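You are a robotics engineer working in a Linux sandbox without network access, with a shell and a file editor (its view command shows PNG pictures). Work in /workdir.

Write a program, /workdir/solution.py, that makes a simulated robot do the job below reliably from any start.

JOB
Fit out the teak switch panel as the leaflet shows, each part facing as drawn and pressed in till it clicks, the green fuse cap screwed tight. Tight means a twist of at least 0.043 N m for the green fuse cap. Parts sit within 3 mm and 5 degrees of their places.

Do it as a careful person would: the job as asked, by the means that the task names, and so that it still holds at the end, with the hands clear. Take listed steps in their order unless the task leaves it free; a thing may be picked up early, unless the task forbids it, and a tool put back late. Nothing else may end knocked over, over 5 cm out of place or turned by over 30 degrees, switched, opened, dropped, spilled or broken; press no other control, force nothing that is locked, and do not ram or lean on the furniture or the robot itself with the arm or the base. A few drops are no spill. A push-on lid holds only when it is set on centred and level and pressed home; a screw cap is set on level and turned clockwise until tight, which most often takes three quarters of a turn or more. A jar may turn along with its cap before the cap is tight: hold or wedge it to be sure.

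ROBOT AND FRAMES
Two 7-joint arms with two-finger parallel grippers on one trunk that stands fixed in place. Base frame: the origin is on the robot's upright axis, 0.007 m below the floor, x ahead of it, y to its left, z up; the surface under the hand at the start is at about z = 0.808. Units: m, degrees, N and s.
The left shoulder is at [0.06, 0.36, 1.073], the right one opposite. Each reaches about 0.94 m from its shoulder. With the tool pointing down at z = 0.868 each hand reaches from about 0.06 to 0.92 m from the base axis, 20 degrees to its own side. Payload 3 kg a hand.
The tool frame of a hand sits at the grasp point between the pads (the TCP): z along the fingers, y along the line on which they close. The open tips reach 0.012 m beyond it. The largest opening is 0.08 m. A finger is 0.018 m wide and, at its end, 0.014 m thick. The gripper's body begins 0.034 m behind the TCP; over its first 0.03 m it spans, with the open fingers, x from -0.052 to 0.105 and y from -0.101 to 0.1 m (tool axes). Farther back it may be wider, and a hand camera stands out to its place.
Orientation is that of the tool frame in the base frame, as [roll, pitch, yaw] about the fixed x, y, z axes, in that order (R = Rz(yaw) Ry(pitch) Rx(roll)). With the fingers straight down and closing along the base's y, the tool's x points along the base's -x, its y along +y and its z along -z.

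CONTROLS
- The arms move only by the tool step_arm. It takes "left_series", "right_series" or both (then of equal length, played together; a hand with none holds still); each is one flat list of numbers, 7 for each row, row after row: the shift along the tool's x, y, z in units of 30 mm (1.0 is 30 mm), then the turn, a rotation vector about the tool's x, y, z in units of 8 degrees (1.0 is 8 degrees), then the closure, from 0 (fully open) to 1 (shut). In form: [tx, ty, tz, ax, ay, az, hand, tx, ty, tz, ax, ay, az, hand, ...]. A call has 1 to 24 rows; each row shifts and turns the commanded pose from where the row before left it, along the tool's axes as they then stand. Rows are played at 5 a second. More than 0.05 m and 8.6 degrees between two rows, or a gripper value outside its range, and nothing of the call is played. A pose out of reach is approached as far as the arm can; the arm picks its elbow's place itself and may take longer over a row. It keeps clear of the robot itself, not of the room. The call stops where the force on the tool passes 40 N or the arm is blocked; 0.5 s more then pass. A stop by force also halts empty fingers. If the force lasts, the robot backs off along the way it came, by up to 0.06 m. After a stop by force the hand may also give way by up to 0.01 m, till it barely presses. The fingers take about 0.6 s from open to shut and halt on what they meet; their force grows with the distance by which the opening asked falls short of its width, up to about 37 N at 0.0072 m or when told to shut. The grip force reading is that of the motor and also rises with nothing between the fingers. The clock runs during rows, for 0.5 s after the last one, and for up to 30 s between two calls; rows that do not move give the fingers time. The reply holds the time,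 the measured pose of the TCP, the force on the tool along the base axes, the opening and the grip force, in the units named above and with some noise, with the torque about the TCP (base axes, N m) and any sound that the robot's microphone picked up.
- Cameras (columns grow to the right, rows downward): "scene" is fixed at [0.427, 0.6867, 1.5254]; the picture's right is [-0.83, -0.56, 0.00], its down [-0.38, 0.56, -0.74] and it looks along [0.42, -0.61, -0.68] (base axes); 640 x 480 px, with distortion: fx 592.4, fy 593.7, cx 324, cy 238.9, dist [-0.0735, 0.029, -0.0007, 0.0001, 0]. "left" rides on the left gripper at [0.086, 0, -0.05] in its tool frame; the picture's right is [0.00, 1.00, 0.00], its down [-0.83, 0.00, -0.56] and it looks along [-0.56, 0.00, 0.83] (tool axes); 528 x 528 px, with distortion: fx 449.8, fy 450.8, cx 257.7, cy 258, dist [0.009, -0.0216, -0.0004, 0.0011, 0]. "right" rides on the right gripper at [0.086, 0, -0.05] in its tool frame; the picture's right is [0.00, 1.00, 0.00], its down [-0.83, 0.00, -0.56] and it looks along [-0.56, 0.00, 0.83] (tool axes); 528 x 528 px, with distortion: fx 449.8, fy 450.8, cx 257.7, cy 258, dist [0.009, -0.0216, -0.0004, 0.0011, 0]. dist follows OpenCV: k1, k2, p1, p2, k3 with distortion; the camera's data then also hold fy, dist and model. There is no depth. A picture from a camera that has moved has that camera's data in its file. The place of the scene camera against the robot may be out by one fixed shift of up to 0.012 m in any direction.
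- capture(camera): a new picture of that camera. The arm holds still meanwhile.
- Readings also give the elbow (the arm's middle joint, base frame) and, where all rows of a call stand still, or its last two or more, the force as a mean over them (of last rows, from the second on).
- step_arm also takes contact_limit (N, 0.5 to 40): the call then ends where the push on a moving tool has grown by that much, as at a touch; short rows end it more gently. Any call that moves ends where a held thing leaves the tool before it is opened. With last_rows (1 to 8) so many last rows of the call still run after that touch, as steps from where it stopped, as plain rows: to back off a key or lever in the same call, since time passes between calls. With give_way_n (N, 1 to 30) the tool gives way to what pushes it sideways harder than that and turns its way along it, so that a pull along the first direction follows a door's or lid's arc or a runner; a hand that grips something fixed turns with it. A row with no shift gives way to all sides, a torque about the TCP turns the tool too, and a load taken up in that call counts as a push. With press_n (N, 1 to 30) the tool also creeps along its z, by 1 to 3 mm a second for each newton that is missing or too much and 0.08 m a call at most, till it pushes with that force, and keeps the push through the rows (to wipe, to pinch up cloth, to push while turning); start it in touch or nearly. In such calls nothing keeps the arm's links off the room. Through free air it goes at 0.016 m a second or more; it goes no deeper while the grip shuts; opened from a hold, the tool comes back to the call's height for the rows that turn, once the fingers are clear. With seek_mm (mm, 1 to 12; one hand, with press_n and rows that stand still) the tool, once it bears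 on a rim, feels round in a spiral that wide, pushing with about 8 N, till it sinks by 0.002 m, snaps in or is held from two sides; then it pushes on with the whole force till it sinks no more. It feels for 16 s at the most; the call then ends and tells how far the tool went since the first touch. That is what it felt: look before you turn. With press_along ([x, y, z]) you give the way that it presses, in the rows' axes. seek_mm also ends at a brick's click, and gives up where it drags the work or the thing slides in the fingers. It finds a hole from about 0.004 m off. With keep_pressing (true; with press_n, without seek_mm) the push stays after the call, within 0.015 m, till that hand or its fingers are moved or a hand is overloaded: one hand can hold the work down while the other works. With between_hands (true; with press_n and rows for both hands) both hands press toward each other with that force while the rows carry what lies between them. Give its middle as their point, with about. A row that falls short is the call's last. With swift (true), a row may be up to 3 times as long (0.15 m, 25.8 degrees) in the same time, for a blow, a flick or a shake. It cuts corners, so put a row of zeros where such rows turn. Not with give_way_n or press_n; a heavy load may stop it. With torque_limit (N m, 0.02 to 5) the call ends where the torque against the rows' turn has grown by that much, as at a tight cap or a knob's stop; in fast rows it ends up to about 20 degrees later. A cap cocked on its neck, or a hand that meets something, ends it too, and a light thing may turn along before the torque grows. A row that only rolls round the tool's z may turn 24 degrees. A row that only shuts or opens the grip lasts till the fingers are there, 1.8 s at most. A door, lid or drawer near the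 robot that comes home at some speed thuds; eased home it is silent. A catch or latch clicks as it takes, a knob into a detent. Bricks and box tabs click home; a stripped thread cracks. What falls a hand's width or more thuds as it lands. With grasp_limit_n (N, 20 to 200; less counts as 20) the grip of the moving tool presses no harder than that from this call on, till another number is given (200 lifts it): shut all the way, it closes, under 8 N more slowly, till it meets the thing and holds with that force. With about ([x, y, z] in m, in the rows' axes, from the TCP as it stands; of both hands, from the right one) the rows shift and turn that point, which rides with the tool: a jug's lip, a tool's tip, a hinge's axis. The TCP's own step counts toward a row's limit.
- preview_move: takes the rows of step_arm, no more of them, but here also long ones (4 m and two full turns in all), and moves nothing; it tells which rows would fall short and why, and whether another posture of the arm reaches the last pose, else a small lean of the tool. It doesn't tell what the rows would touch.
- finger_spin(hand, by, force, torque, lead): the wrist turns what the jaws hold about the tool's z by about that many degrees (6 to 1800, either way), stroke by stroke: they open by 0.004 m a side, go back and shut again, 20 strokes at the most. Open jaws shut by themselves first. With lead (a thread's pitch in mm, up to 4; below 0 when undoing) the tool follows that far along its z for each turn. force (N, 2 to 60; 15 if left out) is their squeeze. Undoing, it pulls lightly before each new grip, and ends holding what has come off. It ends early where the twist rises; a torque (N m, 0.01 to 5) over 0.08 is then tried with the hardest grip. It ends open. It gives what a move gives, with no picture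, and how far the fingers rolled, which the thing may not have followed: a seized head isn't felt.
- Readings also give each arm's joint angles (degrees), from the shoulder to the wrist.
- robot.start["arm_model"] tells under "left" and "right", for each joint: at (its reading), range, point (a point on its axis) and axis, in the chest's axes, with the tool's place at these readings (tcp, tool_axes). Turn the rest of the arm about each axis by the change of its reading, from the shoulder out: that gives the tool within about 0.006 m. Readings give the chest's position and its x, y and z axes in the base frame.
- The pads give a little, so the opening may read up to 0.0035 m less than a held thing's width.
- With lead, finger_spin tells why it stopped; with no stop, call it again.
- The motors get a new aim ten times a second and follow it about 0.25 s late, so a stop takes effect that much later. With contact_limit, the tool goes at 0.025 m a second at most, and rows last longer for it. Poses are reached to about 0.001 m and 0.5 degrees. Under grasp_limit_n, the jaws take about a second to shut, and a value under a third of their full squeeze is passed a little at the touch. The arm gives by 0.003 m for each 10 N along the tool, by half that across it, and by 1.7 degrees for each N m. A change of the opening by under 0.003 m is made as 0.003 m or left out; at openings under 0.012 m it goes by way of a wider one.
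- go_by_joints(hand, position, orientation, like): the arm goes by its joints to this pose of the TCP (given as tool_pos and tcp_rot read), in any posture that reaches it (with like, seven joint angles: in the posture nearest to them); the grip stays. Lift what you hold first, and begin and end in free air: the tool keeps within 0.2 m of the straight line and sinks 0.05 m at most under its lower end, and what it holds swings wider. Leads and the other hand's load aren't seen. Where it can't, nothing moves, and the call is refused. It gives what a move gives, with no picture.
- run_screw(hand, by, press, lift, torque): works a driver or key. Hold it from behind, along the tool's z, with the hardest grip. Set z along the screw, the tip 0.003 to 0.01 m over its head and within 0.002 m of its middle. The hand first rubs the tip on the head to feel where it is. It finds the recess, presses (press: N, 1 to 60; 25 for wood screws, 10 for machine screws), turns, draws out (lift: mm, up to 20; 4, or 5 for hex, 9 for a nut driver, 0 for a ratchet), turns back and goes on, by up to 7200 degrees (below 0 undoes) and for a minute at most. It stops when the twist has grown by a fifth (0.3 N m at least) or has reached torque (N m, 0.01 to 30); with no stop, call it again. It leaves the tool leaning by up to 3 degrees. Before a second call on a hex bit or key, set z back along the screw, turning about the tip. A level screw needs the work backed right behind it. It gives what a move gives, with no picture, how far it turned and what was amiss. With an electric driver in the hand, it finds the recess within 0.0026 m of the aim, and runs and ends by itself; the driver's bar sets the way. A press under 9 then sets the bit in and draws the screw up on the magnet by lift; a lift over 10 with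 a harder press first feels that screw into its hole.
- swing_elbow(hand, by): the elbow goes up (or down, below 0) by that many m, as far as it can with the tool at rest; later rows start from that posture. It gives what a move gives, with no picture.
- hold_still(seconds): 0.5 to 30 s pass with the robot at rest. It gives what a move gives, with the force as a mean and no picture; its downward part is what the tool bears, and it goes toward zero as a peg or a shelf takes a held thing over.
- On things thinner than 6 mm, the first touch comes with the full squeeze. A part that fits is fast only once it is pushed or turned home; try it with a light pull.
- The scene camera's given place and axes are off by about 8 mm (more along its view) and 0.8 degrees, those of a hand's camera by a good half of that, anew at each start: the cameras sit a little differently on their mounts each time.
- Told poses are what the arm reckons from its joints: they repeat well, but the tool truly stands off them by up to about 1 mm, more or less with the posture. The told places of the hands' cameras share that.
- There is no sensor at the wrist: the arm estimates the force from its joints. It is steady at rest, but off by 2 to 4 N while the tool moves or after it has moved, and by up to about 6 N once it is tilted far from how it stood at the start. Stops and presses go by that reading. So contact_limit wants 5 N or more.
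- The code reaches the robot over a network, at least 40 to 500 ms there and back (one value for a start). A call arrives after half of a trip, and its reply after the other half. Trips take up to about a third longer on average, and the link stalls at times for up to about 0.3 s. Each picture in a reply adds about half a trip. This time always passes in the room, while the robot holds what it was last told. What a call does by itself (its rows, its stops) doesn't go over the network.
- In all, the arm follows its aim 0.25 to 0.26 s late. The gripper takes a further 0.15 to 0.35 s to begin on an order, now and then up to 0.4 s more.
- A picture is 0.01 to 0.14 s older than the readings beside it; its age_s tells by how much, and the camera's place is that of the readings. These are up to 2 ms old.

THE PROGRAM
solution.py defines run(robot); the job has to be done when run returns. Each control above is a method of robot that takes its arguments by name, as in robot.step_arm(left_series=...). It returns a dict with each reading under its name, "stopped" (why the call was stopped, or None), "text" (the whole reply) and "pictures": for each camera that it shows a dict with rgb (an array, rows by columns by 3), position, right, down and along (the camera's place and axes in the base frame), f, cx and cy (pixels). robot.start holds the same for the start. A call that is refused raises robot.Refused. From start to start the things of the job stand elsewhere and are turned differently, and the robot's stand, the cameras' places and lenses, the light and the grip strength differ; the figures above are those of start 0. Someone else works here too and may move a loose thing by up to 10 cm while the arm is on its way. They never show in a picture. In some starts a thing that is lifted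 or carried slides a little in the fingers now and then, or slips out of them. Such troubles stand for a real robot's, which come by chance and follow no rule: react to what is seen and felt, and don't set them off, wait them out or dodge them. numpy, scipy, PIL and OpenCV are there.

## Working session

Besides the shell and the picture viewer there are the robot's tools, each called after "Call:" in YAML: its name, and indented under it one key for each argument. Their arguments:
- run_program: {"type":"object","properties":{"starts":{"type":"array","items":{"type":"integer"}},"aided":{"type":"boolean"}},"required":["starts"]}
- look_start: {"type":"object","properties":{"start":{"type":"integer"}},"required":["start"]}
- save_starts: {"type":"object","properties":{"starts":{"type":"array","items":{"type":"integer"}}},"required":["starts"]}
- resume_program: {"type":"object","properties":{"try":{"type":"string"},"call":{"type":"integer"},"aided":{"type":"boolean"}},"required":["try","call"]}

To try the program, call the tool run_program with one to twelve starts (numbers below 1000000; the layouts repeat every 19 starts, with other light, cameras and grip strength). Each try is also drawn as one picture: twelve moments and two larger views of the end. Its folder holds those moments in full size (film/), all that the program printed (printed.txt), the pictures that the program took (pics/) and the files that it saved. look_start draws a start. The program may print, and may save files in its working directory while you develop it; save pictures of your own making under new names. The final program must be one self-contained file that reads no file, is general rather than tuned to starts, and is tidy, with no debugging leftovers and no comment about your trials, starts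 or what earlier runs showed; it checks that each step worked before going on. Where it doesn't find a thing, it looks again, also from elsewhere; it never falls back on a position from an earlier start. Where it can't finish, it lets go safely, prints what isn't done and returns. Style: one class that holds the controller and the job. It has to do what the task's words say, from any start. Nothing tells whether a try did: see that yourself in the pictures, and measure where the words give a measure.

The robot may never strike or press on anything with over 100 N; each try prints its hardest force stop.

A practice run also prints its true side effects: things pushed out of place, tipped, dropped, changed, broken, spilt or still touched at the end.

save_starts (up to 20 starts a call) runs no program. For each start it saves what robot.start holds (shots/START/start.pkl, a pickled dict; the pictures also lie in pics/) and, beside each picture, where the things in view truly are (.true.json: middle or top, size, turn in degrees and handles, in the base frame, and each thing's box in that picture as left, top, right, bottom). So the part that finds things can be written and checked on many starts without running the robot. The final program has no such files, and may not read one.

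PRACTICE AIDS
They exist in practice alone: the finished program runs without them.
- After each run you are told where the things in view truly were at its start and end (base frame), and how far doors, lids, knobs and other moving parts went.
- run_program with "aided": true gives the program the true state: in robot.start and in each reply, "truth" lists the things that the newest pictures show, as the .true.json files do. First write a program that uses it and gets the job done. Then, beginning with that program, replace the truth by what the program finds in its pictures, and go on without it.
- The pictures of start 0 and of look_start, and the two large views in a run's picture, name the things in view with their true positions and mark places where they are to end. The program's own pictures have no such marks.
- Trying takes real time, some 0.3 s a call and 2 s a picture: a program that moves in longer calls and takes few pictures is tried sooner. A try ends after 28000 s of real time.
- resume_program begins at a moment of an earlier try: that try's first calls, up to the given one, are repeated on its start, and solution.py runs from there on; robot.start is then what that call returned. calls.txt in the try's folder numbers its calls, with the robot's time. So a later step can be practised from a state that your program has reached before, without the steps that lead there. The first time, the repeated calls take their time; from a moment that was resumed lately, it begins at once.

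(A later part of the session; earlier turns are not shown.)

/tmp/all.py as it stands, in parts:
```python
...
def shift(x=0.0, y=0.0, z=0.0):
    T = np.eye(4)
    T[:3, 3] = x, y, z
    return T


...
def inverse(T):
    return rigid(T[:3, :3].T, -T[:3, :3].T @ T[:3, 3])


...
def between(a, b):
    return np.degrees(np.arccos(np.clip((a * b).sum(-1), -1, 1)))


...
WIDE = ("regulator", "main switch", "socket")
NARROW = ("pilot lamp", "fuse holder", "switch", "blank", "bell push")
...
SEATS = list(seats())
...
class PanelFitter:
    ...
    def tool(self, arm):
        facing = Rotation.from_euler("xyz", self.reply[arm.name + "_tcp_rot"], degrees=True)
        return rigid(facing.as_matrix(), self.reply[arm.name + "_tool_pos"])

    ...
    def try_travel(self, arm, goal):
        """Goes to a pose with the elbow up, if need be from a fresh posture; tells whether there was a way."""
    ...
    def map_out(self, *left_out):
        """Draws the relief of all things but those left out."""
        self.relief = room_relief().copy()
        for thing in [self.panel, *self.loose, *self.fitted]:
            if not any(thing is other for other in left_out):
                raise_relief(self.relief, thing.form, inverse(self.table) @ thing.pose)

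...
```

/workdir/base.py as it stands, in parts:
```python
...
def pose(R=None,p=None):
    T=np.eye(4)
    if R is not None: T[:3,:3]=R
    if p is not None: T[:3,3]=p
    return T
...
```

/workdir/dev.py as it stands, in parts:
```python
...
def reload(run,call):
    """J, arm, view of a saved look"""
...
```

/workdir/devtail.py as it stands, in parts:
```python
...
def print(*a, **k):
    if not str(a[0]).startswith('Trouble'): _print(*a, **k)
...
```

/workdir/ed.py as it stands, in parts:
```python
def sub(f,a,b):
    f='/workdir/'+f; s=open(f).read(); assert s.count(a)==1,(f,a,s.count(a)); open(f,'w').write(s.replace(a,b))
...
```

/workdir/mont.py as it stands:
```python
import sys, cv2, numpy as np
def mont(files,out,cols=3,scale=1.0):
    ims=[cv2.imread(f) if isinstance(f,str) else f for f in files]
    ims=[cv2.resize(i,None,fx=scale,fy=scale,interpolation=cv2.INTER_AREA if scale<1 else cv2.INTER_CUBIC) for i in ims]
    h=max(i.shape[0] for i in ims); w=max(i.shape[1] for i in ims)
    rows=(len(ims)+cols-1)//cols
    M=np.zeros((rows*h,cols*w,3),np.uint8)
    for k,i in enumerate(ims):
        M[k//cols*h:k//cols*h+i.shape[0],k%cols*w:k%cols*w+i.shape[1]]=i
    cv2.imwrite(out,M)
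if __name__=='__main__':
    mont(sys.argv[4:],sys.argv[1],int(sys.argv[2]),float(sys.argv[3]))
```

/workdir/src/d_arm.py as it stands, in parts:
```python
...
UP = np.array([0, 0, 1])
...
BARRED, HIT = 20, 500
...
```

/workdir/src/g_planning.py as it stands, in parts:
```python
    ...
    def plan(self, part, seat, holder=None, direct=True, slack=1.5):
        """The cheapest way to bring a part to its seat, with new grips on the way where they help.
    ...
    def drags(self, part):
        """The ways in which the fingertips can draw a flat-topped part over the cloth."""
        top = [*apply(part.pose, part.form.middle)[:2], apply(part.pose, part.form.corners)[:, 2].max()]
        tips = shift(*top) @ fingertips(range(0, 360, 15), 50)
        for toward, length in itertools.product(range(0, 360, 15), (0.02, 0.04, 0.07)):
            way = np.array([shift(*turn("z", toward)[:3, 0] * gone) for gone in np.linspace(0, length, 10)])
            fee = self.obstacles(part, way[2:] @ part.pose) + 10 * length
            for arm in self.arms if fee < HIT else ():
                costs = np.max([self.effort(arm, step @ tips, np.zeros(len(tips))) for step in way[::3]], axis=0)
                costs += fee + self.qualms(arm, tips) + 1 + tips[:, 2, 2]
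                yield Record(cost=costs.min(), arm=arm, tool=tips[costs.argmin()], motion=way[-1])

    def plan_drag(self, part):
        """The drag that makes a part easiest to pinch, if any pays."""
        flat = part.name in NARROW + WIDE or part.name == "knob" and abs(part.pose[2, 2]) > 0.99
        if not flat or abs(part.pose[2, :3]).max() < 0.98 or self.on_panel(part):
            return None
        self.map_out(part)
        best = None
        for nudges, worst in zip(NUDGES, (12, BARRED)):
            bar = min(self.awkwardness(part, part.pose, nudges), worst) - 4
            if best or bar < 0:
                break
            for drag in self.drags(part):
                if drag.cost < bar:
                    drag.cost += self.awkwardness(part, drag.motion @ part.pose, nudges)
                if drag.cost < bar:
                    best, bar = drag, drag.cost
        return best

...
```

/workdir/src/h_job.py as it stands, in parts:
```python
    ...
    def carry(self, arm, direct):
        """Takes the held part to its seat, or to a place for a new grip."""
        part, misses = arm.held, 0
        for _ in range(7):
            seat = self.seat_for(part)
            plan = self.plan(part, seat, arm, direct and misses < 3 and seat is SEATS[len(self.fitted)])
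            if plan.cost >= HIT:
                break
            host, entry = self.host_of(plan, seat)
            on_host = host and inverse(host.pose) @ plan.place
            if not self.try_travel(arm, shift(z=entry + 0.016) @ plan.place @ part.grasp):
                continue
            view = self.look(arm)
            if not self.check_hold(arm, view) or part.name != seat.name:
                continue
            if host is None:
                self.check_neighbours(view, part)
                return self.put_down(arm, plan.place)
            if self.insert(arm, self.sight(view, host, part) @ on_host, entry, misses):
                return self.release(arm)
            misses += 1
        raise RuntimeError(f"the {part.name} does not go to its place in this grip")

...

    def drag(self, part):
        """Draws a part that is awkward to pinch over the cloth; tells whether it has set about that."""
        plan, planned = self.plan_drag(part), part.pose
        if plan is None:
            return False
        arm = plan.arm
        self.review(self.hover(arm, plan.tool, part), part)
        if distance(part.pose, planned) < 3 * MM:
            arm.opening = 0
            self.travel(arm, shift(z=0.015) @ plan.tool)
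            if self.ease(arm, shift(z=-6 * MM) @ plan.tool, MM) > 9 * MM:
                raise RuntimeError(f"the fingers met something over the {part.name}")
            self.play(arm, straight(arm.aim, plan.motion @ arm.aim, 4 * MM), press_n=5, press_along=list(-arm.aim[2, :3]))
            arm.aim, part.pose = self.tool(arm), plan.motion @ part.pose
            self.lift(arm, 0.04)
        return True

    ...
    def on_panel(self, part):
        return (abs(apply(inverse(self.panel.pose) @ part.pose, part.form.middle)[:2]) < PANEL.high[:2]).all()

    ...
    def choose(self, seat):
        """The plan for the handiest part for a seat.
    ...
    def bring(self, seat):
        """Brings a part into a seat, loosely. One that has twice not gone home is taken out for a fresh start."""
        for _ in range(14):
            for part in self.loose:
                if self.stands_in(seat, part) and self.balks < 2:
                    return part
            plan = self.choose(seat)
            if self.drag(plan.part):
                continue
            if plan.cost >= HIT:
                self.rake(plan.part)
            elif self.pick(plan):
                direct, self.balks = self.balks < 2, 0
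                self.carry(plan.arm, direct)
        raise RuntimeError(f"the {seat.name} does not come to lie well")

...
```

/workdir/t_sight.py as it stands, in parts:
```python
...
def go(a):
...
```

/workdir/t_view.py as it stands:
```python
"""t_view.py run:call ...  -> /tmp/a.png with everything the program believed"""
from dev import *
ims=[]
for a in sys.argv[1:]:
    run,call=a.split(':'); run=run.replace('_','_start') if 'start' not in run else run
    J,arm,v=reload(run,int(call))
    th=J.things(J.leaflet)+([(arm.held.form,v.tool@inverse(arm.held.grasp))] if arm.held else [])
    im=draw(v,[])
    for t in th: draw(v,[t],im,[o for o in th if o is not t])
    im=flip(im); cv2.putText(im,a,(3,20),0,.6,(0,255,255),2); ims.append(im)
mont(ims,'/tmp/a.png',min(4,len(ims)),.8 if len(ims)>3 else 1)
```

View /tmp/a.png

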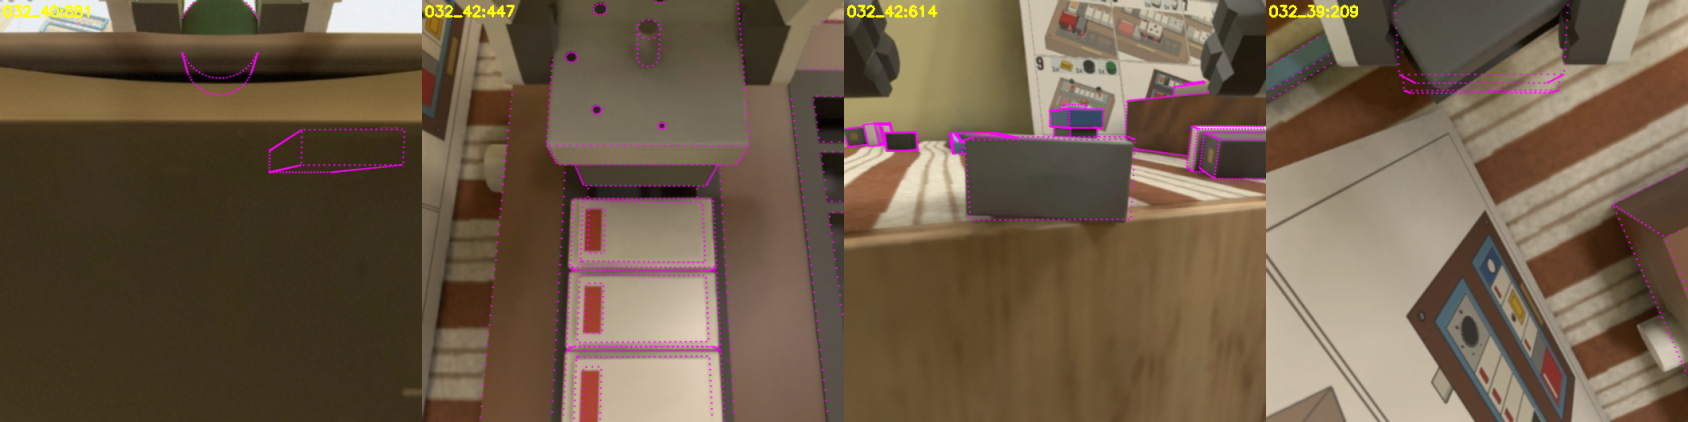

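```bash
cd /workdir && cat x_again.py build.py t_sight.py; sed -n 60,95p dev.py; ls runs/031_start34 | grep -E "^v12[6-9]|^v13[0-2]|^s"; grep -n "!!" runs/031_start34/log.txt | tail -14 | cut -c1-120
```

```text
def experiment(J):
    for a in J.arms: a.held=None; a.opening=OPEN
    J.free_hands(); J.survey(); J.work()
"""build.py [final | RUN SEAT [experiment.py]]"""
import glob,sys
s=''.join(open(f).read() for f in sorted(glob.glob('/workdir/src/*.py')))
a=sys.argv[1:]
if a!=['final']:
    s+=open('/workdir/devtail.py').read()
    s+='RESUME = %r\n'%(open(glob.glob(f'/workdir/runs/{a[0]}/**/s{int(a[1]):02d}.pkl',recursive=True)[0],'rb').read() if len(a)>1 else None)
    if len(a) in (1,3): s+=open(a[-1]).read()
    if len(a)>1:
        import pickle; print('resume at call',pickle.load(open(glob.glob(f'/workdir/runs/{a[0]}/**/s{int(a[1]):02d}.pkl',recursive=True)[0],'rb'))['call'])
import os; os.chdir('/tmp'); exec(compile(s,'solution.py','exec'),{}); open('/workdir/solution.py','w').write(s)
"""support of sights against one slot off"""
from dev import *
import dev,re
def go(a):
    run,c=a; J,arm,v=reload(run,c); F=[]; f0=dev.fit
    def f(*a,**k): F.append(f0(*a,**k)); return F[-1]
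    carried=[]
    try:
        if arm.held: J.check_hold(arm,v); carried=[arm.held]
    except RuntimeError: pass
    dev.fit=f
    try: J.sight(v,J.panel,*carried); ok=1
    except RuntimeError: ok=0
    dev.fit=f0
    return run[:3]+run[9:],c,len(J.fitted),bool(arm.held),ok,round(max(x.support for x in F[:10]),2).item(),round(max(x.support for x in F[10:]),2).item()
if __name__=='__main__':
    from multiprocessing import Pool
    A=[(f.split('/')[1],int(f[-14:-10])) for a in sys.argv[1:] for f in sorted(glob.glob(f'runs/{a}*/o*_sight.jpg'))]+[('029_start22',979)]
    cv2.setNumThreads(1); R=Pool(2).map(go,A,1); print(len(R),R[-1])
    print(*sorted(R,key=lambda r:r[5])[:14],sep='\n'); print(); print(*sorted(R,key=lambda r:r[5]-r[6])[:12],sep='\n')
                    best,dims=s,d
        print(np.round(dims,2),round(best,3))
    return dims
def room(P):
    G=P@shift(z=-PANEL_HEIGHT)
    return G,[(PANEL,P),(LEAFLET,G@shift(.132,0,.005)@turn('y',-70))]
def tone(v,G,fixed):
    g=ground_grid(G,(-.135,.26),(-.385,.385),.005).reshape(-1,3)
    px,ins=project(v,g); ins[ins]=~hidden(g[ins]+[0,0,.001],v.pose[:3,3],fixed+v.fingers)
    v.tones=tones_of(v.rgb)-cream_of(v.rgb,px[ins])[0]; v.tones[(v.rgb.max(-1) > 248) & (v.rgb.min(-1) > 200), 1:] = PAINTS['white'][1:3]
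def reload(run,call):
    """J, arm, view of a saved look"""
    d=pickle.load(open(f'/workdir/runs/{run}/v{call:04d}.pkl','rb')); st=d['state']
    J=PanelFitter.__new__(PanelFitter); J.seats=list(seats()); J.sounds=''; J.chance=np.random.default_rng(0); J.balks=0
    fat=lambda x: Record(**x,views=[],form=SHAPES[x['name']])
    J.loose=[fat(x) for x in st['loose']]; J.fitted=[fat(x) for x in st['fitted']]
    J.arms=[Record(**dict(a,held=a['held'] and fat(a['held']))) for a in st['arms']]
    J.panel=None
    if st['panel'] is not None: J.set_room(st['table'] @ shift(z=PANEL_HEIGHT) if 'table' in st else st['panel']); J.panel.pose = st['panel']; J.map_out()
    arm=[a for a in J.arms if a.name==d['hand']][0]; v=d['view']
    if not hasattr(arm,'creams'):
        for f in sorted(glob.glob(f'/workdir/runs/{run}/v*.pkl'))[11:23]:
            e=pickle.load(open(f,'rb'))
            if e['hand']==arm.name: arm.creams=getattr(arm,'creams',[])+[a['light'] for a in e['state']['arms'] if a['name']==arm.name]
    C=v['tool']@arm.told_mount
    pic=dict(rgb=cv2.imdecode(d['jpg'],1),position=C[:3,3],right=C[:3,0],down=C[:3,1],along=C[:3,2],f=v['fx'],fy=v['fy'],cx=v['cx'],cy=v['cy'],dist=v['dist'])
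    J.robot=Record(capture=lambda camera:{'text':'','pictures':{camera:pic}}); J.reply={arm.name+'_opening':d['opening']}
    g=cv2.GaussianBlur; cv2.GaussianBlur=lambda a,*k:a
    try: view=J.look(arm)
    finally: cv2.GaussianBlur=g
    return J,arm,view
def paints_seen(form,pose,view,others=()):
    pts,nor=apply(pose,form.dot),form.dot_normal@pose[:3,:3].T; eye=view.pose[:3,3]
    px,ins=project(view,pts); idx=np.flatnonzero(ins&((unit(eye-pts)*nor).sum(1)>.15)); idx=idx[~hidden(pts[idx],eye,[(form,pose),*view.fingers,*others])]
    if not len(idx): return
    t=sample(view.tones,px[idx]); m=shaded(form.dot_paint,nor)[idx]
s00.pkl
s01.pkl
s02.pkl
s03.pkl
s04.pkl
s05.pkl
s06.pkl
s07.pkl
s08.pkl
s09.pkl
s10.pkl
s11.pkl
s12.pkl
s13.pkl
s14.pkl
s15.pkl
s99.pkl
solution.py
v1262.pkl
v1265.pkl
v1268.pkl
v1271.pkl
v1276.pkl
v1279.pkl
v1282.pkl
v1285.pkl
v1288.pkl
v1291.pkl
v1299.pkl
v1302.pkl
v1305.pkl
v1308.pkl
v1311.pkl
v1315.pkl
v1320.pkl
v1324.pkl
v1327.pkl
372:  !! carry #1048 test drop
415:   !! check_hold #1179 the socket guard has left the fingers
425:  !! carry #1247 test drop
427:  !! rake #1291 the socket guard cannot be taken hold of
429:  !! rake #1336 the socket guard cannot be taken hold of
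433:  !! rake #1382 the socket guard cannot be taken hold of
436:  !! rake #1426 the socket guard cannot be taken hold of
440:  !! rake #1473 the socket guard cannot be taken hold of
444:  !! rake #1518 the socket guard cannot be taken hold of
446:  !! rake #1562 the socket guard cannot be taken hold of
450:  !! rake #1609 the socket guard cannot be taken hold of
455:  !! rake #1655 the socket guard cannot be taken hold of
461:  !! rake #1703 the socket guard cannot be taken hold of
462:!! fill #1703 the socket guard could not be fitted
```

```bash
cd /workdir && python - <<'E'
from ed import *
sub('src/h_job.py',"""            if not self.try_travel(arm, shift(z=entry + 0.016) @ plan.place @ part.grasp):""",
"""            if not self.try_travel(arm, shift(z=entry + 0.016 if host else 0.03) @ plan.place @ part.grasp):""")
sub('src/h_job.py',"""    def drag(self, part):
""","""    def drag(self, part, stuck):
""")
sub('src/h_job.py',"self.plan_drag(part), part.pose","self.plan_drag(part, stuck), part.pose")
sub('src/h_job.py',"if self.drag(plan.part):","if self.drag(plan.part, plan.cost >= HIT):")
sub('src/g_planning.py','''    def plan_drag(self, part):
        """The drag that makes a part easiest to pinch, if any pays."""
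        flat = part.name in NARROW + WIDE or part.name == "knob" and abs(part.pose[2, 2]) > 0.99
        if not flat or abs(part.pose[2, :3]).max() < 0.98 or self.on_panel(part):
''','''    def plan_drag(self, part, stuck):
        """The drag that makes a part easiest to pinch, if any pays. Only a stuck part need not have a flat top."""
        flat = part.name in NARROW + WIDE or part.name == "knob" and abs(part.pose[2, 2]) > 0.99
        if not (stuck or flat and abs(part.pose[2, :3]).max() > 0.98) or self.on_panel(part):
''')
sub('src/g_planning.py','can draw a flat-topped part over','can draw a part over')
E
python build.py; cat > /tmp/t.py <<'E'
from dev import *
import t_sight
print(t_sight.go(('032_start42',447)))
for run,c in (('031_start34',1299),):
    J,arm,v=reload(run,c); seat=SEATS[len(J.fitted)]
    for a in J.arms: a.mishaps=[]
    p=[p for p in J.loose if p.name==seat.name][0]; print((inverse(J.table)@p.pose).round(3))
    t=time.time(); plan=J.choose(seat); print(plan.cost,time.time()-t)
    J.map_out(p)
    D=sorted(J.drags(p),key=lambda d:d.cost); print([(round(d.cost,1),(d.motion[:2,3]*1000).round()) for d in D[:6]])
    d=J.plan_drag(p,True); print(d and (d.cost,d.motion[:3,3],d.arm.name,between(d.tool[:3,2],-UP)),time.time()-t)
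E
PYTHONPATH=. python /tmp/t.py; python t_view.py 031_34:1262 031_34:1265 031_34:1268 031_34:1271; sed -n 110,221p src/d_arm.py
```

```text
# The opening and the height at which fingertips press a part that is not pressed at its highest point.
PRESS_SPOTS = {"regulator": (14, 11), "bell push": (20, 11), "cover frame": (50, 9.8)}

# Where the left hand's camera is aimed on the table, and the tool's yaw and lean; the right hand mirrors it.
OUTLOOKS = (np.array([(0.07, 0.29, -170, 32), (0.07, 0.27, -70, 12), (-0.07, 0.05, -30, -5),
                      (0.15, 0.3, 0, 0), (0.05, 0.33, 60, 5), (-0.04, 0.3, 0, -15)]),
            np.array([(-0.1, 0.22, 70, 0), (-0.1, 0.03, -90, 0), (-0.07, 0.08, -170, 50),
                      (0.11, 0.03, -100, 5), (0.06, 0.07, 0, 12), (0.17, 0.25, 50, 20)]))


def grips(name):
    """Where a part can be pinched: the axis of closing, the size and middle of that box, and a cost."""
    if name == "cover frame":
        return [("x", (60, 16, 9.8), (0, y, 4.9), abs(y) / 50) for y in range(-90, 91, 15)]
    if name == "socket guard":
        return [("x", (11.2, 21.2, 13), (0, 0, 8.7), 0), ("y", (11.2, 21.2, 13), (0, 0, 8.7), 0.3),
                ("y", (22, 32, 2), (0, 0, 1), 3)]
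    if name == "knob":
        return [("x", (26, 0, 15.5), (0, 0, 8), 0)]
    if name == "fuse cap":
        return [("x", (18, 0, 15.5), (0, 0, 8), 0), ("z", (4, 4, 23.4), (0, 0, 4.1), 4)]
    width, top = 45 if name in WIDE else 22, min(SHAPES[name].high[2] / MM, 14)
    return [("x", (45, width, 11), (0, 0, 5.5), 0), ("y", (45, width, 11), (0, 0, 5.5), 0.3),
            ("x", (38, width - 4, 22), (0, 0, -11), 1), ("z", (38, width - 4, 22 + top), (0, 0, top / 2 - 11), 3)]


@functools.cache
def grasps(name):
    """Tool poses in a part's frame, with the width of each and a cost that grows as the pads touch less."""
    closing = {"x": turn("z", 90) @ DOWN, "y": DOWN, "z": turn("x", 90)}
    shifts, bites = np.arange(-7, 8, 3.5), (4.5, 7, 9, 11.5, 14, 17.5, 22)
    if name == "fuse cap":
        shifts, bites = np.arange(-9, 10, 1.5), np.arange(4.5, 16, 1.25)
    found = []
    for axis, size, middle, cost in grips(name):
        width = size["xyz".index(axis)] * MM
        box = lattice(*(m + s * np.linspace(-0.47, 0.47, 1 if a == axis else 21)
                        for a, m, s in zip("xyz", middle, size)))
        fingers = finger_points(np.array([width + 3 * MM]))[0]
        flips = (0, 180) if TURNS_ALIKE[name] == 1 or axis == "z" else (0,)
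        pitches = range(0, 360 // TURNS_ALIKE[name], 10) if axis == "z" else (*range(0, 360, 10), -55, -35, 35, 55)
        options = []
        for pitch, flip, x, bite in itertools.product(pitches, flips, shifts, bites):
            centred = shift(*np.array(middle) * MM) @ closing[axis] @ turn("y", pitch) @ turn("z", flip)
            nearest = apply(inverse(centred), box)[:, 2].min()
            grasp = centred @ shift(x * MM, 0, nearest + (bite - 12) * MM)
            touch = apply(inverse(grasp), box)[:, ::2] - PAD_MIDDLE
            touch = touch[(abs(touch) < PAD_HALF).all(1)]
            if len(touch) and all(depth(hull, apply(grasp, fingers)).min() > 0.5 * MM for hull in SHAPES[name].hulls):
                options.append((grasp, np.linalg.norm(touch.std(0)), np.linalg.norm(touch.mean(0)) + abs(x) * MM / 3))
        broadest = max(breadth for _, breadth, _ in options)
        found += [(grasp, width, cost + (broadest / breadth) ** 2 - 1 + 80 * off)
                  for grasp, breadth, off in options if breadth > 0.36 * broadest]
    return [np.array(column) for column in zip(*found)]


def opening_for(tools, corners):
    """How far the fingers have to open to pass a part's corners."""
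    closing = tools[..., :3, 1]
    sideways = closing @ corners.T - (closing * tools[..., :3, 3]).sum(-1, keepdims=True)
    return 2 * abs(sideways).max(-1) + PLAY


def caught(tools, points):
    """How wide a stretch of a part's points lies in the way of the closing fingers."""
    x, y, z = np.moveaxis(apply_each(np.linalg.inv(tools), points), -1, 0)
    swept = (abs(x) < 9 * MM) & (z < 11 * MM)
    return y.max(1, where=swept, initial=0) - y.min(1, where=swept, initial=0)


def fingertips(yaws, steepest):
    """Tool poses in which the fingertips rest on the origin from above."""
    return np.array([shift(z=4 * MM) @ turn("z", yaw) @ DOWN @ turn("y", pitch)
                     @ shift(5 * MM * np.sign(pitch), 0, -8 * MM)
                     for yaw in yaws for pitch in range(-steepest, steepest + 1, 10)])


def finger_points(openings):
    one = FINGER_POINTS + openings[:, None, None] * [0, 0.5, 0]
    return np.concatenate([one, one * [1, -1, 1]], 1)


# Reliefs: maps of how high things stand, in the table's frame, one for each of the margins.

CELL, CORNER, CELLS = 1.5 * MM, np.array([-0.3, -0.54]), (440, 720)


@functools.cache
def relief_cells():
    return (np.moveaxis(np.indices(CELLS), 0, -1) + 0.5) * CELL + CORNER


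def raise_relief(relief, form, pose):
    corners = apply(pose, form.corners)[:, :2] - CORNER
    low, high = (np.clip(c / CELL, 0, CELLS).astype(int) for c in (corners.min(0) - 0.025, corners.max(0) + 0.025))
    window = np.s_[low[0]:high[0], low[1]:high[1]]
    cells = relief_cells()[window]
    for hull in form.hulls:
        planes = hull @ inverse(pose)
        up = np.where(abs(planes[:, 2]) < 1e-6, 1e-6, planes[:, 2])
        outside = cells @ planes[:, :2].T + planes[:, 3]
        for layer, margin in zip(relief, MARGINS):
            heights = (margin - outside) / up
            top, bottom = heights[..., up > 0].min(-1), heights[..., up < 0].max(-1)
            layer[window] = np.maximum(layer[window], np.where(top > bottom, top, -1))


def inland(points):
    """How far points lie inside the table's edge."""
    return (TABLE_HALF - abs(points[..., :2] - TABLE_MIDDLE)).min(-1)

Traceback (most recent call last):
  File "/tmp/t.py", line 1, in <module>
    from dev import *
  File "/workdir/dev.py", line 2, in <module>
    _src=''.join(open(f).read() for f in sorted(glob.glob('/workdir/src/*.py'))); open('/tmp/all.py','w').write(_src); exec(compile(_src,'/tmp/all.py','exec'))
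                                                                                                                       ~~~~^^^^^^^^^^^^^^^^^^^^^^^^^^^^^^^^^^^^
  File "/tmp/all.py", line 7, in <module>
    import cv2
ModuleNotFoundError: No module named 'cv2'
```

```bash
cd /workdir && cp /tmp/t.py t_stuck.py && python t_stuck.py
```

```text
('03242', 447, 6, True, 0, 0.55, 0.66)
[[ 0.152  0.899 -0.411  0.105]
 [ 0.289 -0.438 -0.851 -0.142]
 [-0.945  0.011 -0.327  0.01 ]
 [ 0.     0.     0.     1.   ]]
inf 5.926324367523193
[(np.float64(0.9), array([-10., -17.])), (np.float64(0.9), array([ -5., -19.])), (np.float64(0.9), array([ -0., -20.])), (np.float64(1.1), array([-10., -39.])), (np.float64(1.1), array([ -0., -40.])), (np.float64(1.4), array([ -0., -70.]))]
(np.float64(4.301188001522916), array([-0.01 , -0.039,  0.   ]), 'right', np.float64(10.000000000000012)) 7.271682262420654
```

View /tmp/a.png

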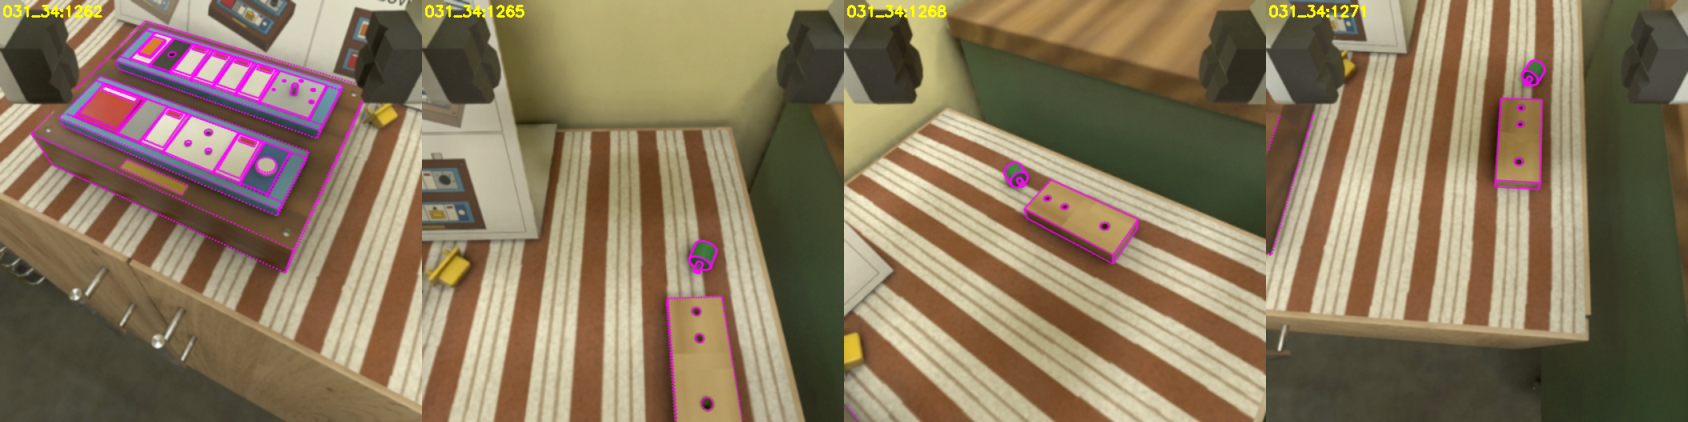

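```bash
cd /workdir && cat src/c_vision2.py | sed -n 1,175p
```

```text
def tones_of(rgb):
    """Lightness, redness and blueness."""
    return np.log(rgb + 4) @ np.float32([[1 / 3, 1, 0], [1 / 3, -1, -1], [1 / 3, 0, 1]])


def cream_of(rgb, cloth_pixels):
    """The tones of the cloth's cream across a picture, as they change with the light."""
    v, u = np.indices(rgb.shape[:2], np.float32) / len(rgb) * 2 - 1
    terms = np.dstack([30 + 0 * u, u, v, u * u, u * v, v * v])
    at = tuple(cloth_pixels[:, ::-1].round().astype(int).T)
    cloth, known = tones_of(rgb[at]), terms[at]
    low, high = np.percentile(cloth[:, 0], [70, 90], method="nearest")
    cream = np.median(cloth[(cloth[:, 0] >= low) & (cloth[:, 0] <= high)], axis=0)
    for slack in (2, 1.7, 1.4, 1.2, 1, 1):
        weighted = known.T * np.exp(-0.5 * (((cloth - cream) / [0.14, 0.02, 0.025] / slack) ** 2).sum(1))
        light = np.linalg.solve(weighted @ known + 2 * np.eye(6), weighted @ cloth)
        cream = known @ light + [0.04, 0, 0]
    return terms @ light.astype(np.float32), (known @ light).mean(0)


def evidence(tones, model, slack=1.0, shadowed=False):
    """How well colours agree with a paint, from -1 to 1, if need be in the hand's shadow."""
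    gap = (tones - model[..., :3]) / (slack * model[..., 3:])
    if shadowed:
        dark = HAND_SHADOW / (slack * model[..., 3:])
        gap -= dark * np.clip((gap * dark).sum(-1) / (dark * dark).sum(-1), 0, 1)[..., None]
    return 2 / (1 + ((gap * gap).sum(-1) / 7) ** 2) - 1


def shaded(paints, normals):
    """The colours of paints on faces that point along the normals."""
    return PAINT_TONES[paints] + (1 - normals[..., 2:].clip(0)) * SIDE_SHADE


def colour_match(form, pose, views, others=()):
    """The colour evidence for a shape at a pose, summed over its area in sight, and that area."""
    points, normals = apply(pose, form.dot), form.dot_normal @ pose[:3, :3].T
    models = shaded(form.dot_paint, normals)
    total = sight = 0.0
    for view in views:
        eye = view.pose[:3, 3]
        pixels, inside = project(view, points)
        slant = (unit(eye - points) * normals).sum(1)
        index = np.flatnonzero(inside & (slant > 0.15))
        index = index[~hidden(points[index], eye, [(form, pose), *view.fingers, *others])]
        if len(index):
            tones, area = sample(view.tones, pixels[index]), (form.dot_area * slant)[index]
            shadows = np.outer([-0.3, -0.1, 0, 0.12, 0.25], [1, 0, 0])[:, None]
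            sums = evidence(tones + shadows, models[index], 1.0, view.close) @ area
            total += (sums - np.array([0.25, 0.02, 0, 0.02, 0.06]) * area.sum()).max()
            sight += area.sum()
    return total, sight


def stem_match(pose, views, others):
    """From -1 to 1: whether the cap's shiny stem breaks the green of the right end, and not of the other."""
    votes = []
    for view in views:
        eye = view.pose[:3, 3]
        sight = unit(apply(inverse(pose), eye))
        end, facing = np.sign(sight[2]), abs(sight[2])
        length = min(8, 5 * facing / np.hypot(*sight[:2]))
        stem = lattice([0], [0], 8 + end * np.linspace(8, 8 + length, 6))
        points = apply(pose, np.vstack([stem, lifted(circle(12), 8 + 8 * end)]))
        pixels, inside = project(view, points)
        if facing > 0.4 and inside.all() and not hidden(points[:6], eye, [*view.fingers, *others]).any():
            redness = sample(view.tones, pixels)[:, 1]
            votes.append(-end * facing * np.clip((redness[:6].max() - np.median(redness[6:]) - 0.24) / 0.15, -1, 1))
    return sum(votes) / max(len(votes), 1)


def propose(names, views, top, xs, ys, others, step=3 * MM):
    """Names and poses of parts that the colours suggest to be at rest on a stretch of a level top."""
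    grid = ground_grid(top, xs, ys, step)

    @functools.cache
    def layer(level):
        points = grid + [0, 0, level * 4 * MM]
        sights = []
        for view in views:
            eye = view.pose[:3, 3]
            steepness = unit(eye - points)[..., 2] - 0.45
            pixels, inside = project(view, points)
            inside &= steepness > 0
            inside[inside] = ~hidden(points[inside], eye, [*view.fingers, *others])
            sights.append((inside, sample(view.tones, pixels)[inside], steepness[inside]))
        return sights

    @functools.cache
    def plan(paint, level):
        total, count = np.zeros((2, *grid.shape[:2]), np.float32)
        for inside, tones, weight in layer(level):
            total[inside] += weight * evidence(tones, PAINT_TONES[paint] + 0.1 * SIDE_SHADE, 1.25)
            count[inside] += weight
        return total / (count + 0.05)

    for name, rest in [(name, rest) for name in names for rest in rests(name)]:
        form = SHAPES[name]
        dots = apply(rest, form.dot)
        on_top = (form.dot_normal @ rest[2, :3] > 0.6) & ~hidden(dots, [0, 0, 5], [(form, rest)])
        dots = dots[on_top]
        keys = np.c_[form.dot_paint[on_top], np.round(dots[:, 2] / (4 * MM))].astype(int)
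        groups = {tuple(key): (keys == key).all(1) for key in np.unique(keys, axis=0)}
        span = 360 / TURNS_ALIKE[name] if abs(rest[2, 2]) > 0.999 else 360
        yaws = np.arange(0, span, min(15, np.degrees(2 * step / form.radius)))
        scores = np.array([sum(
            cv2.filter2D(plan(*key), -1, stamp(apply(turn("z", yaw), dots[group]), 1 / len(dots), step),
                         borderType=cv2.BORDER_CONSTANT) for key, group in groups.items()) for yaw in yaws])
        bar = np.maximum(0.3, 0.8 * maximum_filter(scores.max(0), 9))
        peaks = scores >= np.maximum(bar, maximum_filter(scores, 5, mode="wrap"))
        for k, i, j in np.argwhere(peaks):
            yield name, shift(*grid[i, j]) @ turn("z", yaws[k] + heading(grid[1, 0] - grid[0, 0])) @ rest


@functools.cache
def bulk(name):
    """A part without its pins: points under its skin, and the pieces in which they lie."""
    form = SHAPES[name]
    inner = form.dot - 3 * MM * form.dot_normal
    deep = np.array([depth(hull, inner) < -2.6 * MM for hull in form.hulls])
    return Record(points=inner[deep.any(0)], hulls=list(itertools.compress(form.hulls, deep.any(1))))


def overlap(part, other):
    """Whether two parts would take up the same room."""
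    if distance(part.pose, other.pose) > part.form.radius + other.form.radius + 0.03:
        return False
    for a, b in ((part, other), (other, part)):
        points = apply(inverse(b.pose) @ a.pose, bulk(a.name).points)
        if sum((depth(hull, points) < 0).sum() for hull in bulk(b.name).hulls) > 3:
            return True
    return False


def examine(name, pose, views, others, freedom=(5, 5, 1, 2.5, 2.5, 10), reaches=(4, 2, 1.2), axes=None):
    """Fits a part near a pose and rates how well its edges and colours agree with the pictures."""
    form = SHAPES[name]
    views = [view for view in views if project(view, apply(pose, form.edge[::5]))[1].any()]
    part = fit(form, pose, views, freedom, others, axes, reaches)
    part.name, part.form = name, form
    colour, part.sight = colour_match(form, part.pose, views, others)
    if name == "fuse cap":
        colour += (0.35 * stem_match(part.pose, views, others) - 0.05) * part.sight
    part.colour = colour / (part.sight + 50)
    part.merit = colour + 1.5 * (part.support - 0.45) * part.sight
    return part


def rating(part):
    return part.colour + 2 * part.support


def convincing(part):
    return part.support > 0.3 and rating(part) > 1.1 and part.sight > 100


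def lookalikes(name, pose):
    """The parts and poses that a part at a pose can be taken for, itself among them."""
    if name in NARROW + WIDE:
        family, step = (NARROW, 180) if name in NARROW else (WIDE, 90)
        return [(other, pose @ turn("z", a)) for other in family for a in range(0, 360 // TURNS_ALIKE[other], step)]
    if name == "fuse cap":
        head = shift(*apply(pose, [0, 0, 8 * MM]))
        return [(name, head @ turn("z", a) @ inverse(head) @ way)
                for a in range(0, 180, 30 if abs(pose[2, 2]) < 0.3 else 180)
                for way in (pose, pose @ shift(z=16 * MM) @ turn("x", 180))]
    return [(name, pose)]


def readings(part, views, others, freedom=(2, 2, 1, 2, 2, 8)):
    """For each name that a part may have, the pose that agrees best with the pictures."""
    options = [examine(name, pose, views, others, freedom, (2, 1.2))
               for name, pose in lookalikes(part.name, part.pose)]
    return {option.name: option for option in sorted(options, key=lambda option: option.merit)}
```

```bash
cd /workdir && cat devtail.py | head -120
```

```text
# ---------------------------------------------------------------- development only
import re, pickle, time, traceback, os
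np.set_printoptions(precision=1, suppress=True, linewidth=200)
_L = open('log.txt', 'w'); _S = Record(calls=0, depth=0, pics=0)
def log(*a):
    print(' ' * _S.depth + ' '.join(str(x) for x in a), file=_L, flush=True)
def _tl(T): return '%.0f%s' % (between(T[:3, 2], -UP), 'v' if T[2, 0] < -.1 else '')
def _mm(J, T): return (apply(inverse(J.table), T[:3, 3]) / MM).round(1)
class _Robot:
    def __init__(s, r): s.r = r; s.start = s.last = r.start; s.Refused = r.Refused
    def __getattr__(s, k):
        def f(**kw):
            _S.calls += 1
            try: r = getattr(s.r, k)(**kw)
            except s.Refused as e: log('#%d' % _S.calls, k, 'REFUSED', str(e)[:150]); raise
            h = 'left' if 'left_series' in kw or kw.get('hand') == 'left' else 'right'
            if r.get('truth'): _S.truth = r['truth']
            if k == 'preview_move' and 'short' in r['text']: log('#%d' % _S.calls, r['text'][:30], '...', r['text'][-150:])
            if k in ('swing_elbow', 'go_by_joints'): log('#%d' % _S.calls, k, h[0], np.round(s.last[h + '_joint angles']), np.round(r[h + '_joint angles']), 'moved %.1f' % (np.linalg.norm(np.subtract(r[h + '_tool_pos'], s.last[h + '_tool_pos'])) / MM), r['stopped'] or '')
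            if 'left_force' in r: s.last = r
            if k not in ('capture', 'preview_move', 'swing_elbow', 'go_by_joints'):
                extra = [l for l in r['text'].split('\n') if l and not l.startswith(('left', 'right', 'chest', 'clock', 'stops so'))]
                opt = {a: b for a, b in kw.items() if 'series' not in a and a != 'press_along'}
                F = np.array(r[h + '_force'])
                if opt or r['stopped'] or np.linalg.norm(F) > 7 or any('heard' in l for l in extra):
                    log('#%d' % _S.calls, k if k != 'step_arm' else '', h[0], 'CL' if list(opt) == ['contact_limit'] else opt or '', np.array(r[h + '_tool_pos']) / MM, 'F', F, 'op %.1f' % (r[h + '_opening'] / MM), re.sub(r'stopped in row (\d+) \(\w+ hand\): the force on the tool changed by as much.*got', r'TOUCH\1', ' '.join(extra))[:400])
            return r
        return f
def _overlay(view, things, name):
    im = cv2.resize((255 * (np.clip(view.rgb[..., ::-1], 0, 255) / 255) ** .8).astype(np.uint8), None, fx=1.5, fy=1.5, interpolation=cv2.INTER_CUBIC)
    for form, pose, others in things:
        for a in (visible_edges(form, pose, view, others)[2] + .5) * 1.5 - .5:
            cv2.circle(im, tuple((a * 16).round().astype(int)), 10, (255, 0, 255), -1, cv2.LINE_AA, 4)
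    cv2.imwrite('o%04d_%s.jpg' % (_S.calls, name), im[::-1, ::-1])
def _wrap(name, before=None, after=None):
    inner = getattr(PanelFitter, name)
    def outer(J, *a, **k):
        memo = before(J, *a) if before else None
        _S.depth += 1
        try:
            r = inner(J, *a, **k)
        except RuntimeError as e:
            _S.depth -= 1
            if not hasattr(e, 'told'): e.told = 1; log('!!', name, '#%d' % _S.calls, e, *(['\n joints', J.reply['left_joint angles'], J.reply['right_joint angles']] if 'arm' in str(e) else [])); print('!!', name, '#%d' % _S.calls, str(e)[:70])
            raise
        _S.depth -= 1
        if after: after(J, r, memo, *a)
        return r
    setattr(PanelFitter, name, outer)
_fit = fit
def fit(*a, **k):
    _S.fit = _fit(*a, **k); return _S.fit
def _state(J):
    slim = lambda p: {k: v for k, v in vars(p).items() if k not in ('views', 'form')}
    return dict(panel=J.panel and J.panel.pose, table=J.table, loose=[slim(p) for p in J.loose], fitted=[slim(p) for p in J.fitted],
                arms=[dict(vars(a), held=a.held and slim(a.held)) for a in J.arms])
def _restore(J, st):
    fat = lambda d: Record(**d, form=SHAPES[d['name']])
    J.loose = [fat(d) for d in st['loose']]; J.fitted = [fat(d) for d in st['fitted']]
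    J.arms = [Record(**dict(a, held=a['held'] and fat(a['held']))) for a in st['arms']]
    J.set_room(st['table'] @ shift(z=PANEL_HEIGHT) if 'table' in st else st['panel']); J.panel.pose = st['panel']; J.map_out()
def _looked(J, v, m, arm):
    d = {k: x for k, x in vars(v).items() if k not in ('rgb', 'tones', 'fingers')}
    pickle.dump(dict(view=d, opening=J.reply[arm.name + '_opening'], hand=arm.name, state=_state(J), jpg=cv2.imencode('.jpg', v.rgb.round().astype(np.uint8), [1, 97])[1], truth=getattr(_S, 'truth', None)), open('v%04d.pkl' % _S.calls, 'wb'))
_wrap('look', None, _looked)
def _fill(J, seat):
    log('== seat', len(J.fitted), seat.name, '#%d' % _S.calls, 'cpu %.0f' % time.process_time())
    pickle.dump(dict(_state(J), call=_S.calls), open('s%02d.pkl' % len(J.fitted), 'wb'))
_wrap('fill', _fill)
_wrap('survey', lambda J: [(p.name, p.pose) for p in J.loose], lambda J, r, m, *a: log('survey: missing', dict(J.amiss()), '; '.join('%s %.0f,%.0f,%.0f up%.1f r%.2f' % (p.name[:8], *_mm(J, p.pose), p.pose[2, 2], rating(p)) for p in J.loose if rating(p) < 1.55 or m and not any(n == p.name and distance(q, p.pose) < .004 for n, q in m)), '#%d cpu %.0f' % (_S.calls, time.process_time())))
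_wrap('pick', lambda J, p: log('pick', '#%d' % _S.calls, p.arm.name, p.part.name, _mm(J, p.part.pose), 'cost %.1f w %.0f/%.0f' % (p.cost, p.width / MM, opening_for(p.pick, apply(p.part.pose, p.part.form.corners)) / MM), _tl(p.pick), '>', _tl(p.place @ p.grasp), 'final' if getattr(p, 'final', 0) else _mm(J, p.place), 'tcp', p.grasp[:3, 3] / MM))
def _err(p):
    T = [t for t in getattr(_S, 'truth', []) if p.name.split()[-1] in t['name']]
    if not T: return ''
    c = apply(p.pose, p.form.middle); t = min(T, key=lambda t: np.linalg.norm(c - t['centre']))
    e = (c - t['centre']) / MM; d = between(p.pose[:3, 2], UP) - t.get('tilt', 0)
    return 'ERR %s tilt %.0f' % (e, d) if np.linalg.norm(e) > 2.3 or abs(d) > 2.5 else ''
def _rev(J, r, m, view, part):
    log('review', '#%d' % _S.calls, part.name, departure(part.pose, m, shift(*m[:3, 3])), 'sup %.2f col %.2f' % ((s := examine(part.name, part.pose, [view], J.things(part), [.3] * 6, [1])).support, s.colour), _err(part))
    _overlay(view, [(part.form, part.pose, J.things(part))], 'review')
_wrap('review', lambda J, v, p: p.pose, _rev)
def _hold(J, r, m, arm, view, *a):
    p = arm.held
    log('hold' if r else 'SLID', '#%d' % _S.calls, departure(inverse(p.grasp), inverse(m), np.eye(4)), 'sup %.2f' % p.support, 'op %.1f' % (J.reply[arm.name + '_opening'] / MM), _err(p))
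    _overlay(view, [(p.form, p.pose, [])], 'hold')
_wrap('check_hold', lambda J, arm, *a: arm.held.grasp, _hold)
def _sight(J, r, m, view, host, *c):
    log('sight', getattr(host, 'name', 'panel'), departure(r, host.pose, host.pose).round(2).tolist(), 'sup %.2f n %d' % (_S.fit.support, _S.fit.seen))
    _overlay(view, [(assembly(len(J.fitted)) if host is J.panel else host.form, r, J.things(host, *J.fitted) + [(p.form, p.pose) for p in c])] + [(p.form, p.pose, []) for p in c], 'sight')
_wrap('sight', None, _sight)
def _seated(J, r, m, view, part, place, *a):
    log('seated', '#%d' % _S.calls, departure(r.pose, place, place), 'sup %.2f col %.2f' % (r.support, r.colour))
    _overlay(view, [(part.form, part.pose, J.things(part))], 'seated')
_wrap('check_seated', None, _seated)
_wrap('steer', None, lambda J, r, m, arm, goal, *a: log('steer', '#%d' % _S.calls, goal[:3, 3] / MM, departure(J.tool(arm), goal, shift(*goal[:3, 3])).round(2).tolist()))
_wrap('put_down', lambda J, arm, place: log('put', '#%d' % _S.calls, _mm(J, place), 'up %.1f' % place[2, 2], _tl(place @ arm.held.grasp)))
_wrap('insert', lambda J, arm, place, *a: log('insert', '#%d' % _S.calls, _tl(place @ arm.held.grasp)), lambda J, r, *a: r or log('MISS'))
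_wrap('press', lambda J, *a: log('press', '#%d' % _S.calls))
for _n in ('drag', 'rake', 'carry', 'bring', 'free_hands', 'screw', 'set_aside', 'withdraw'): _wrap(_n)
_print = print
def print(*a, **k):
    if not str(a[0]).startswith('Trouble'): _print(*a, **k)
def run(robot):
    robot = _Robot(robot)
    if RESUME:
        st = pickle.loads(RESUME); _S.calls = st['call']
        PanelFitter.new_arm = lambda *a: None
        J = PanelFitter(robot); _restore(J, st)
    else:
        J = PanelFitter(robot)
    try:
        (globals().get('experiment') or PanelFitter.work)(J)
    except RuntimeError as e:
        print('ended:', str(e)[:50])
    except Exception:
        print(traceback.format_exc()[-700:])
    pickle.dump(dict(_state(J), call=_S.calls), open('s99.pkl', 'wb'))
    print('fitted', len(J.fitted), 'calls', _S.calls, 'cpu %.0f' % time.process_time())
```

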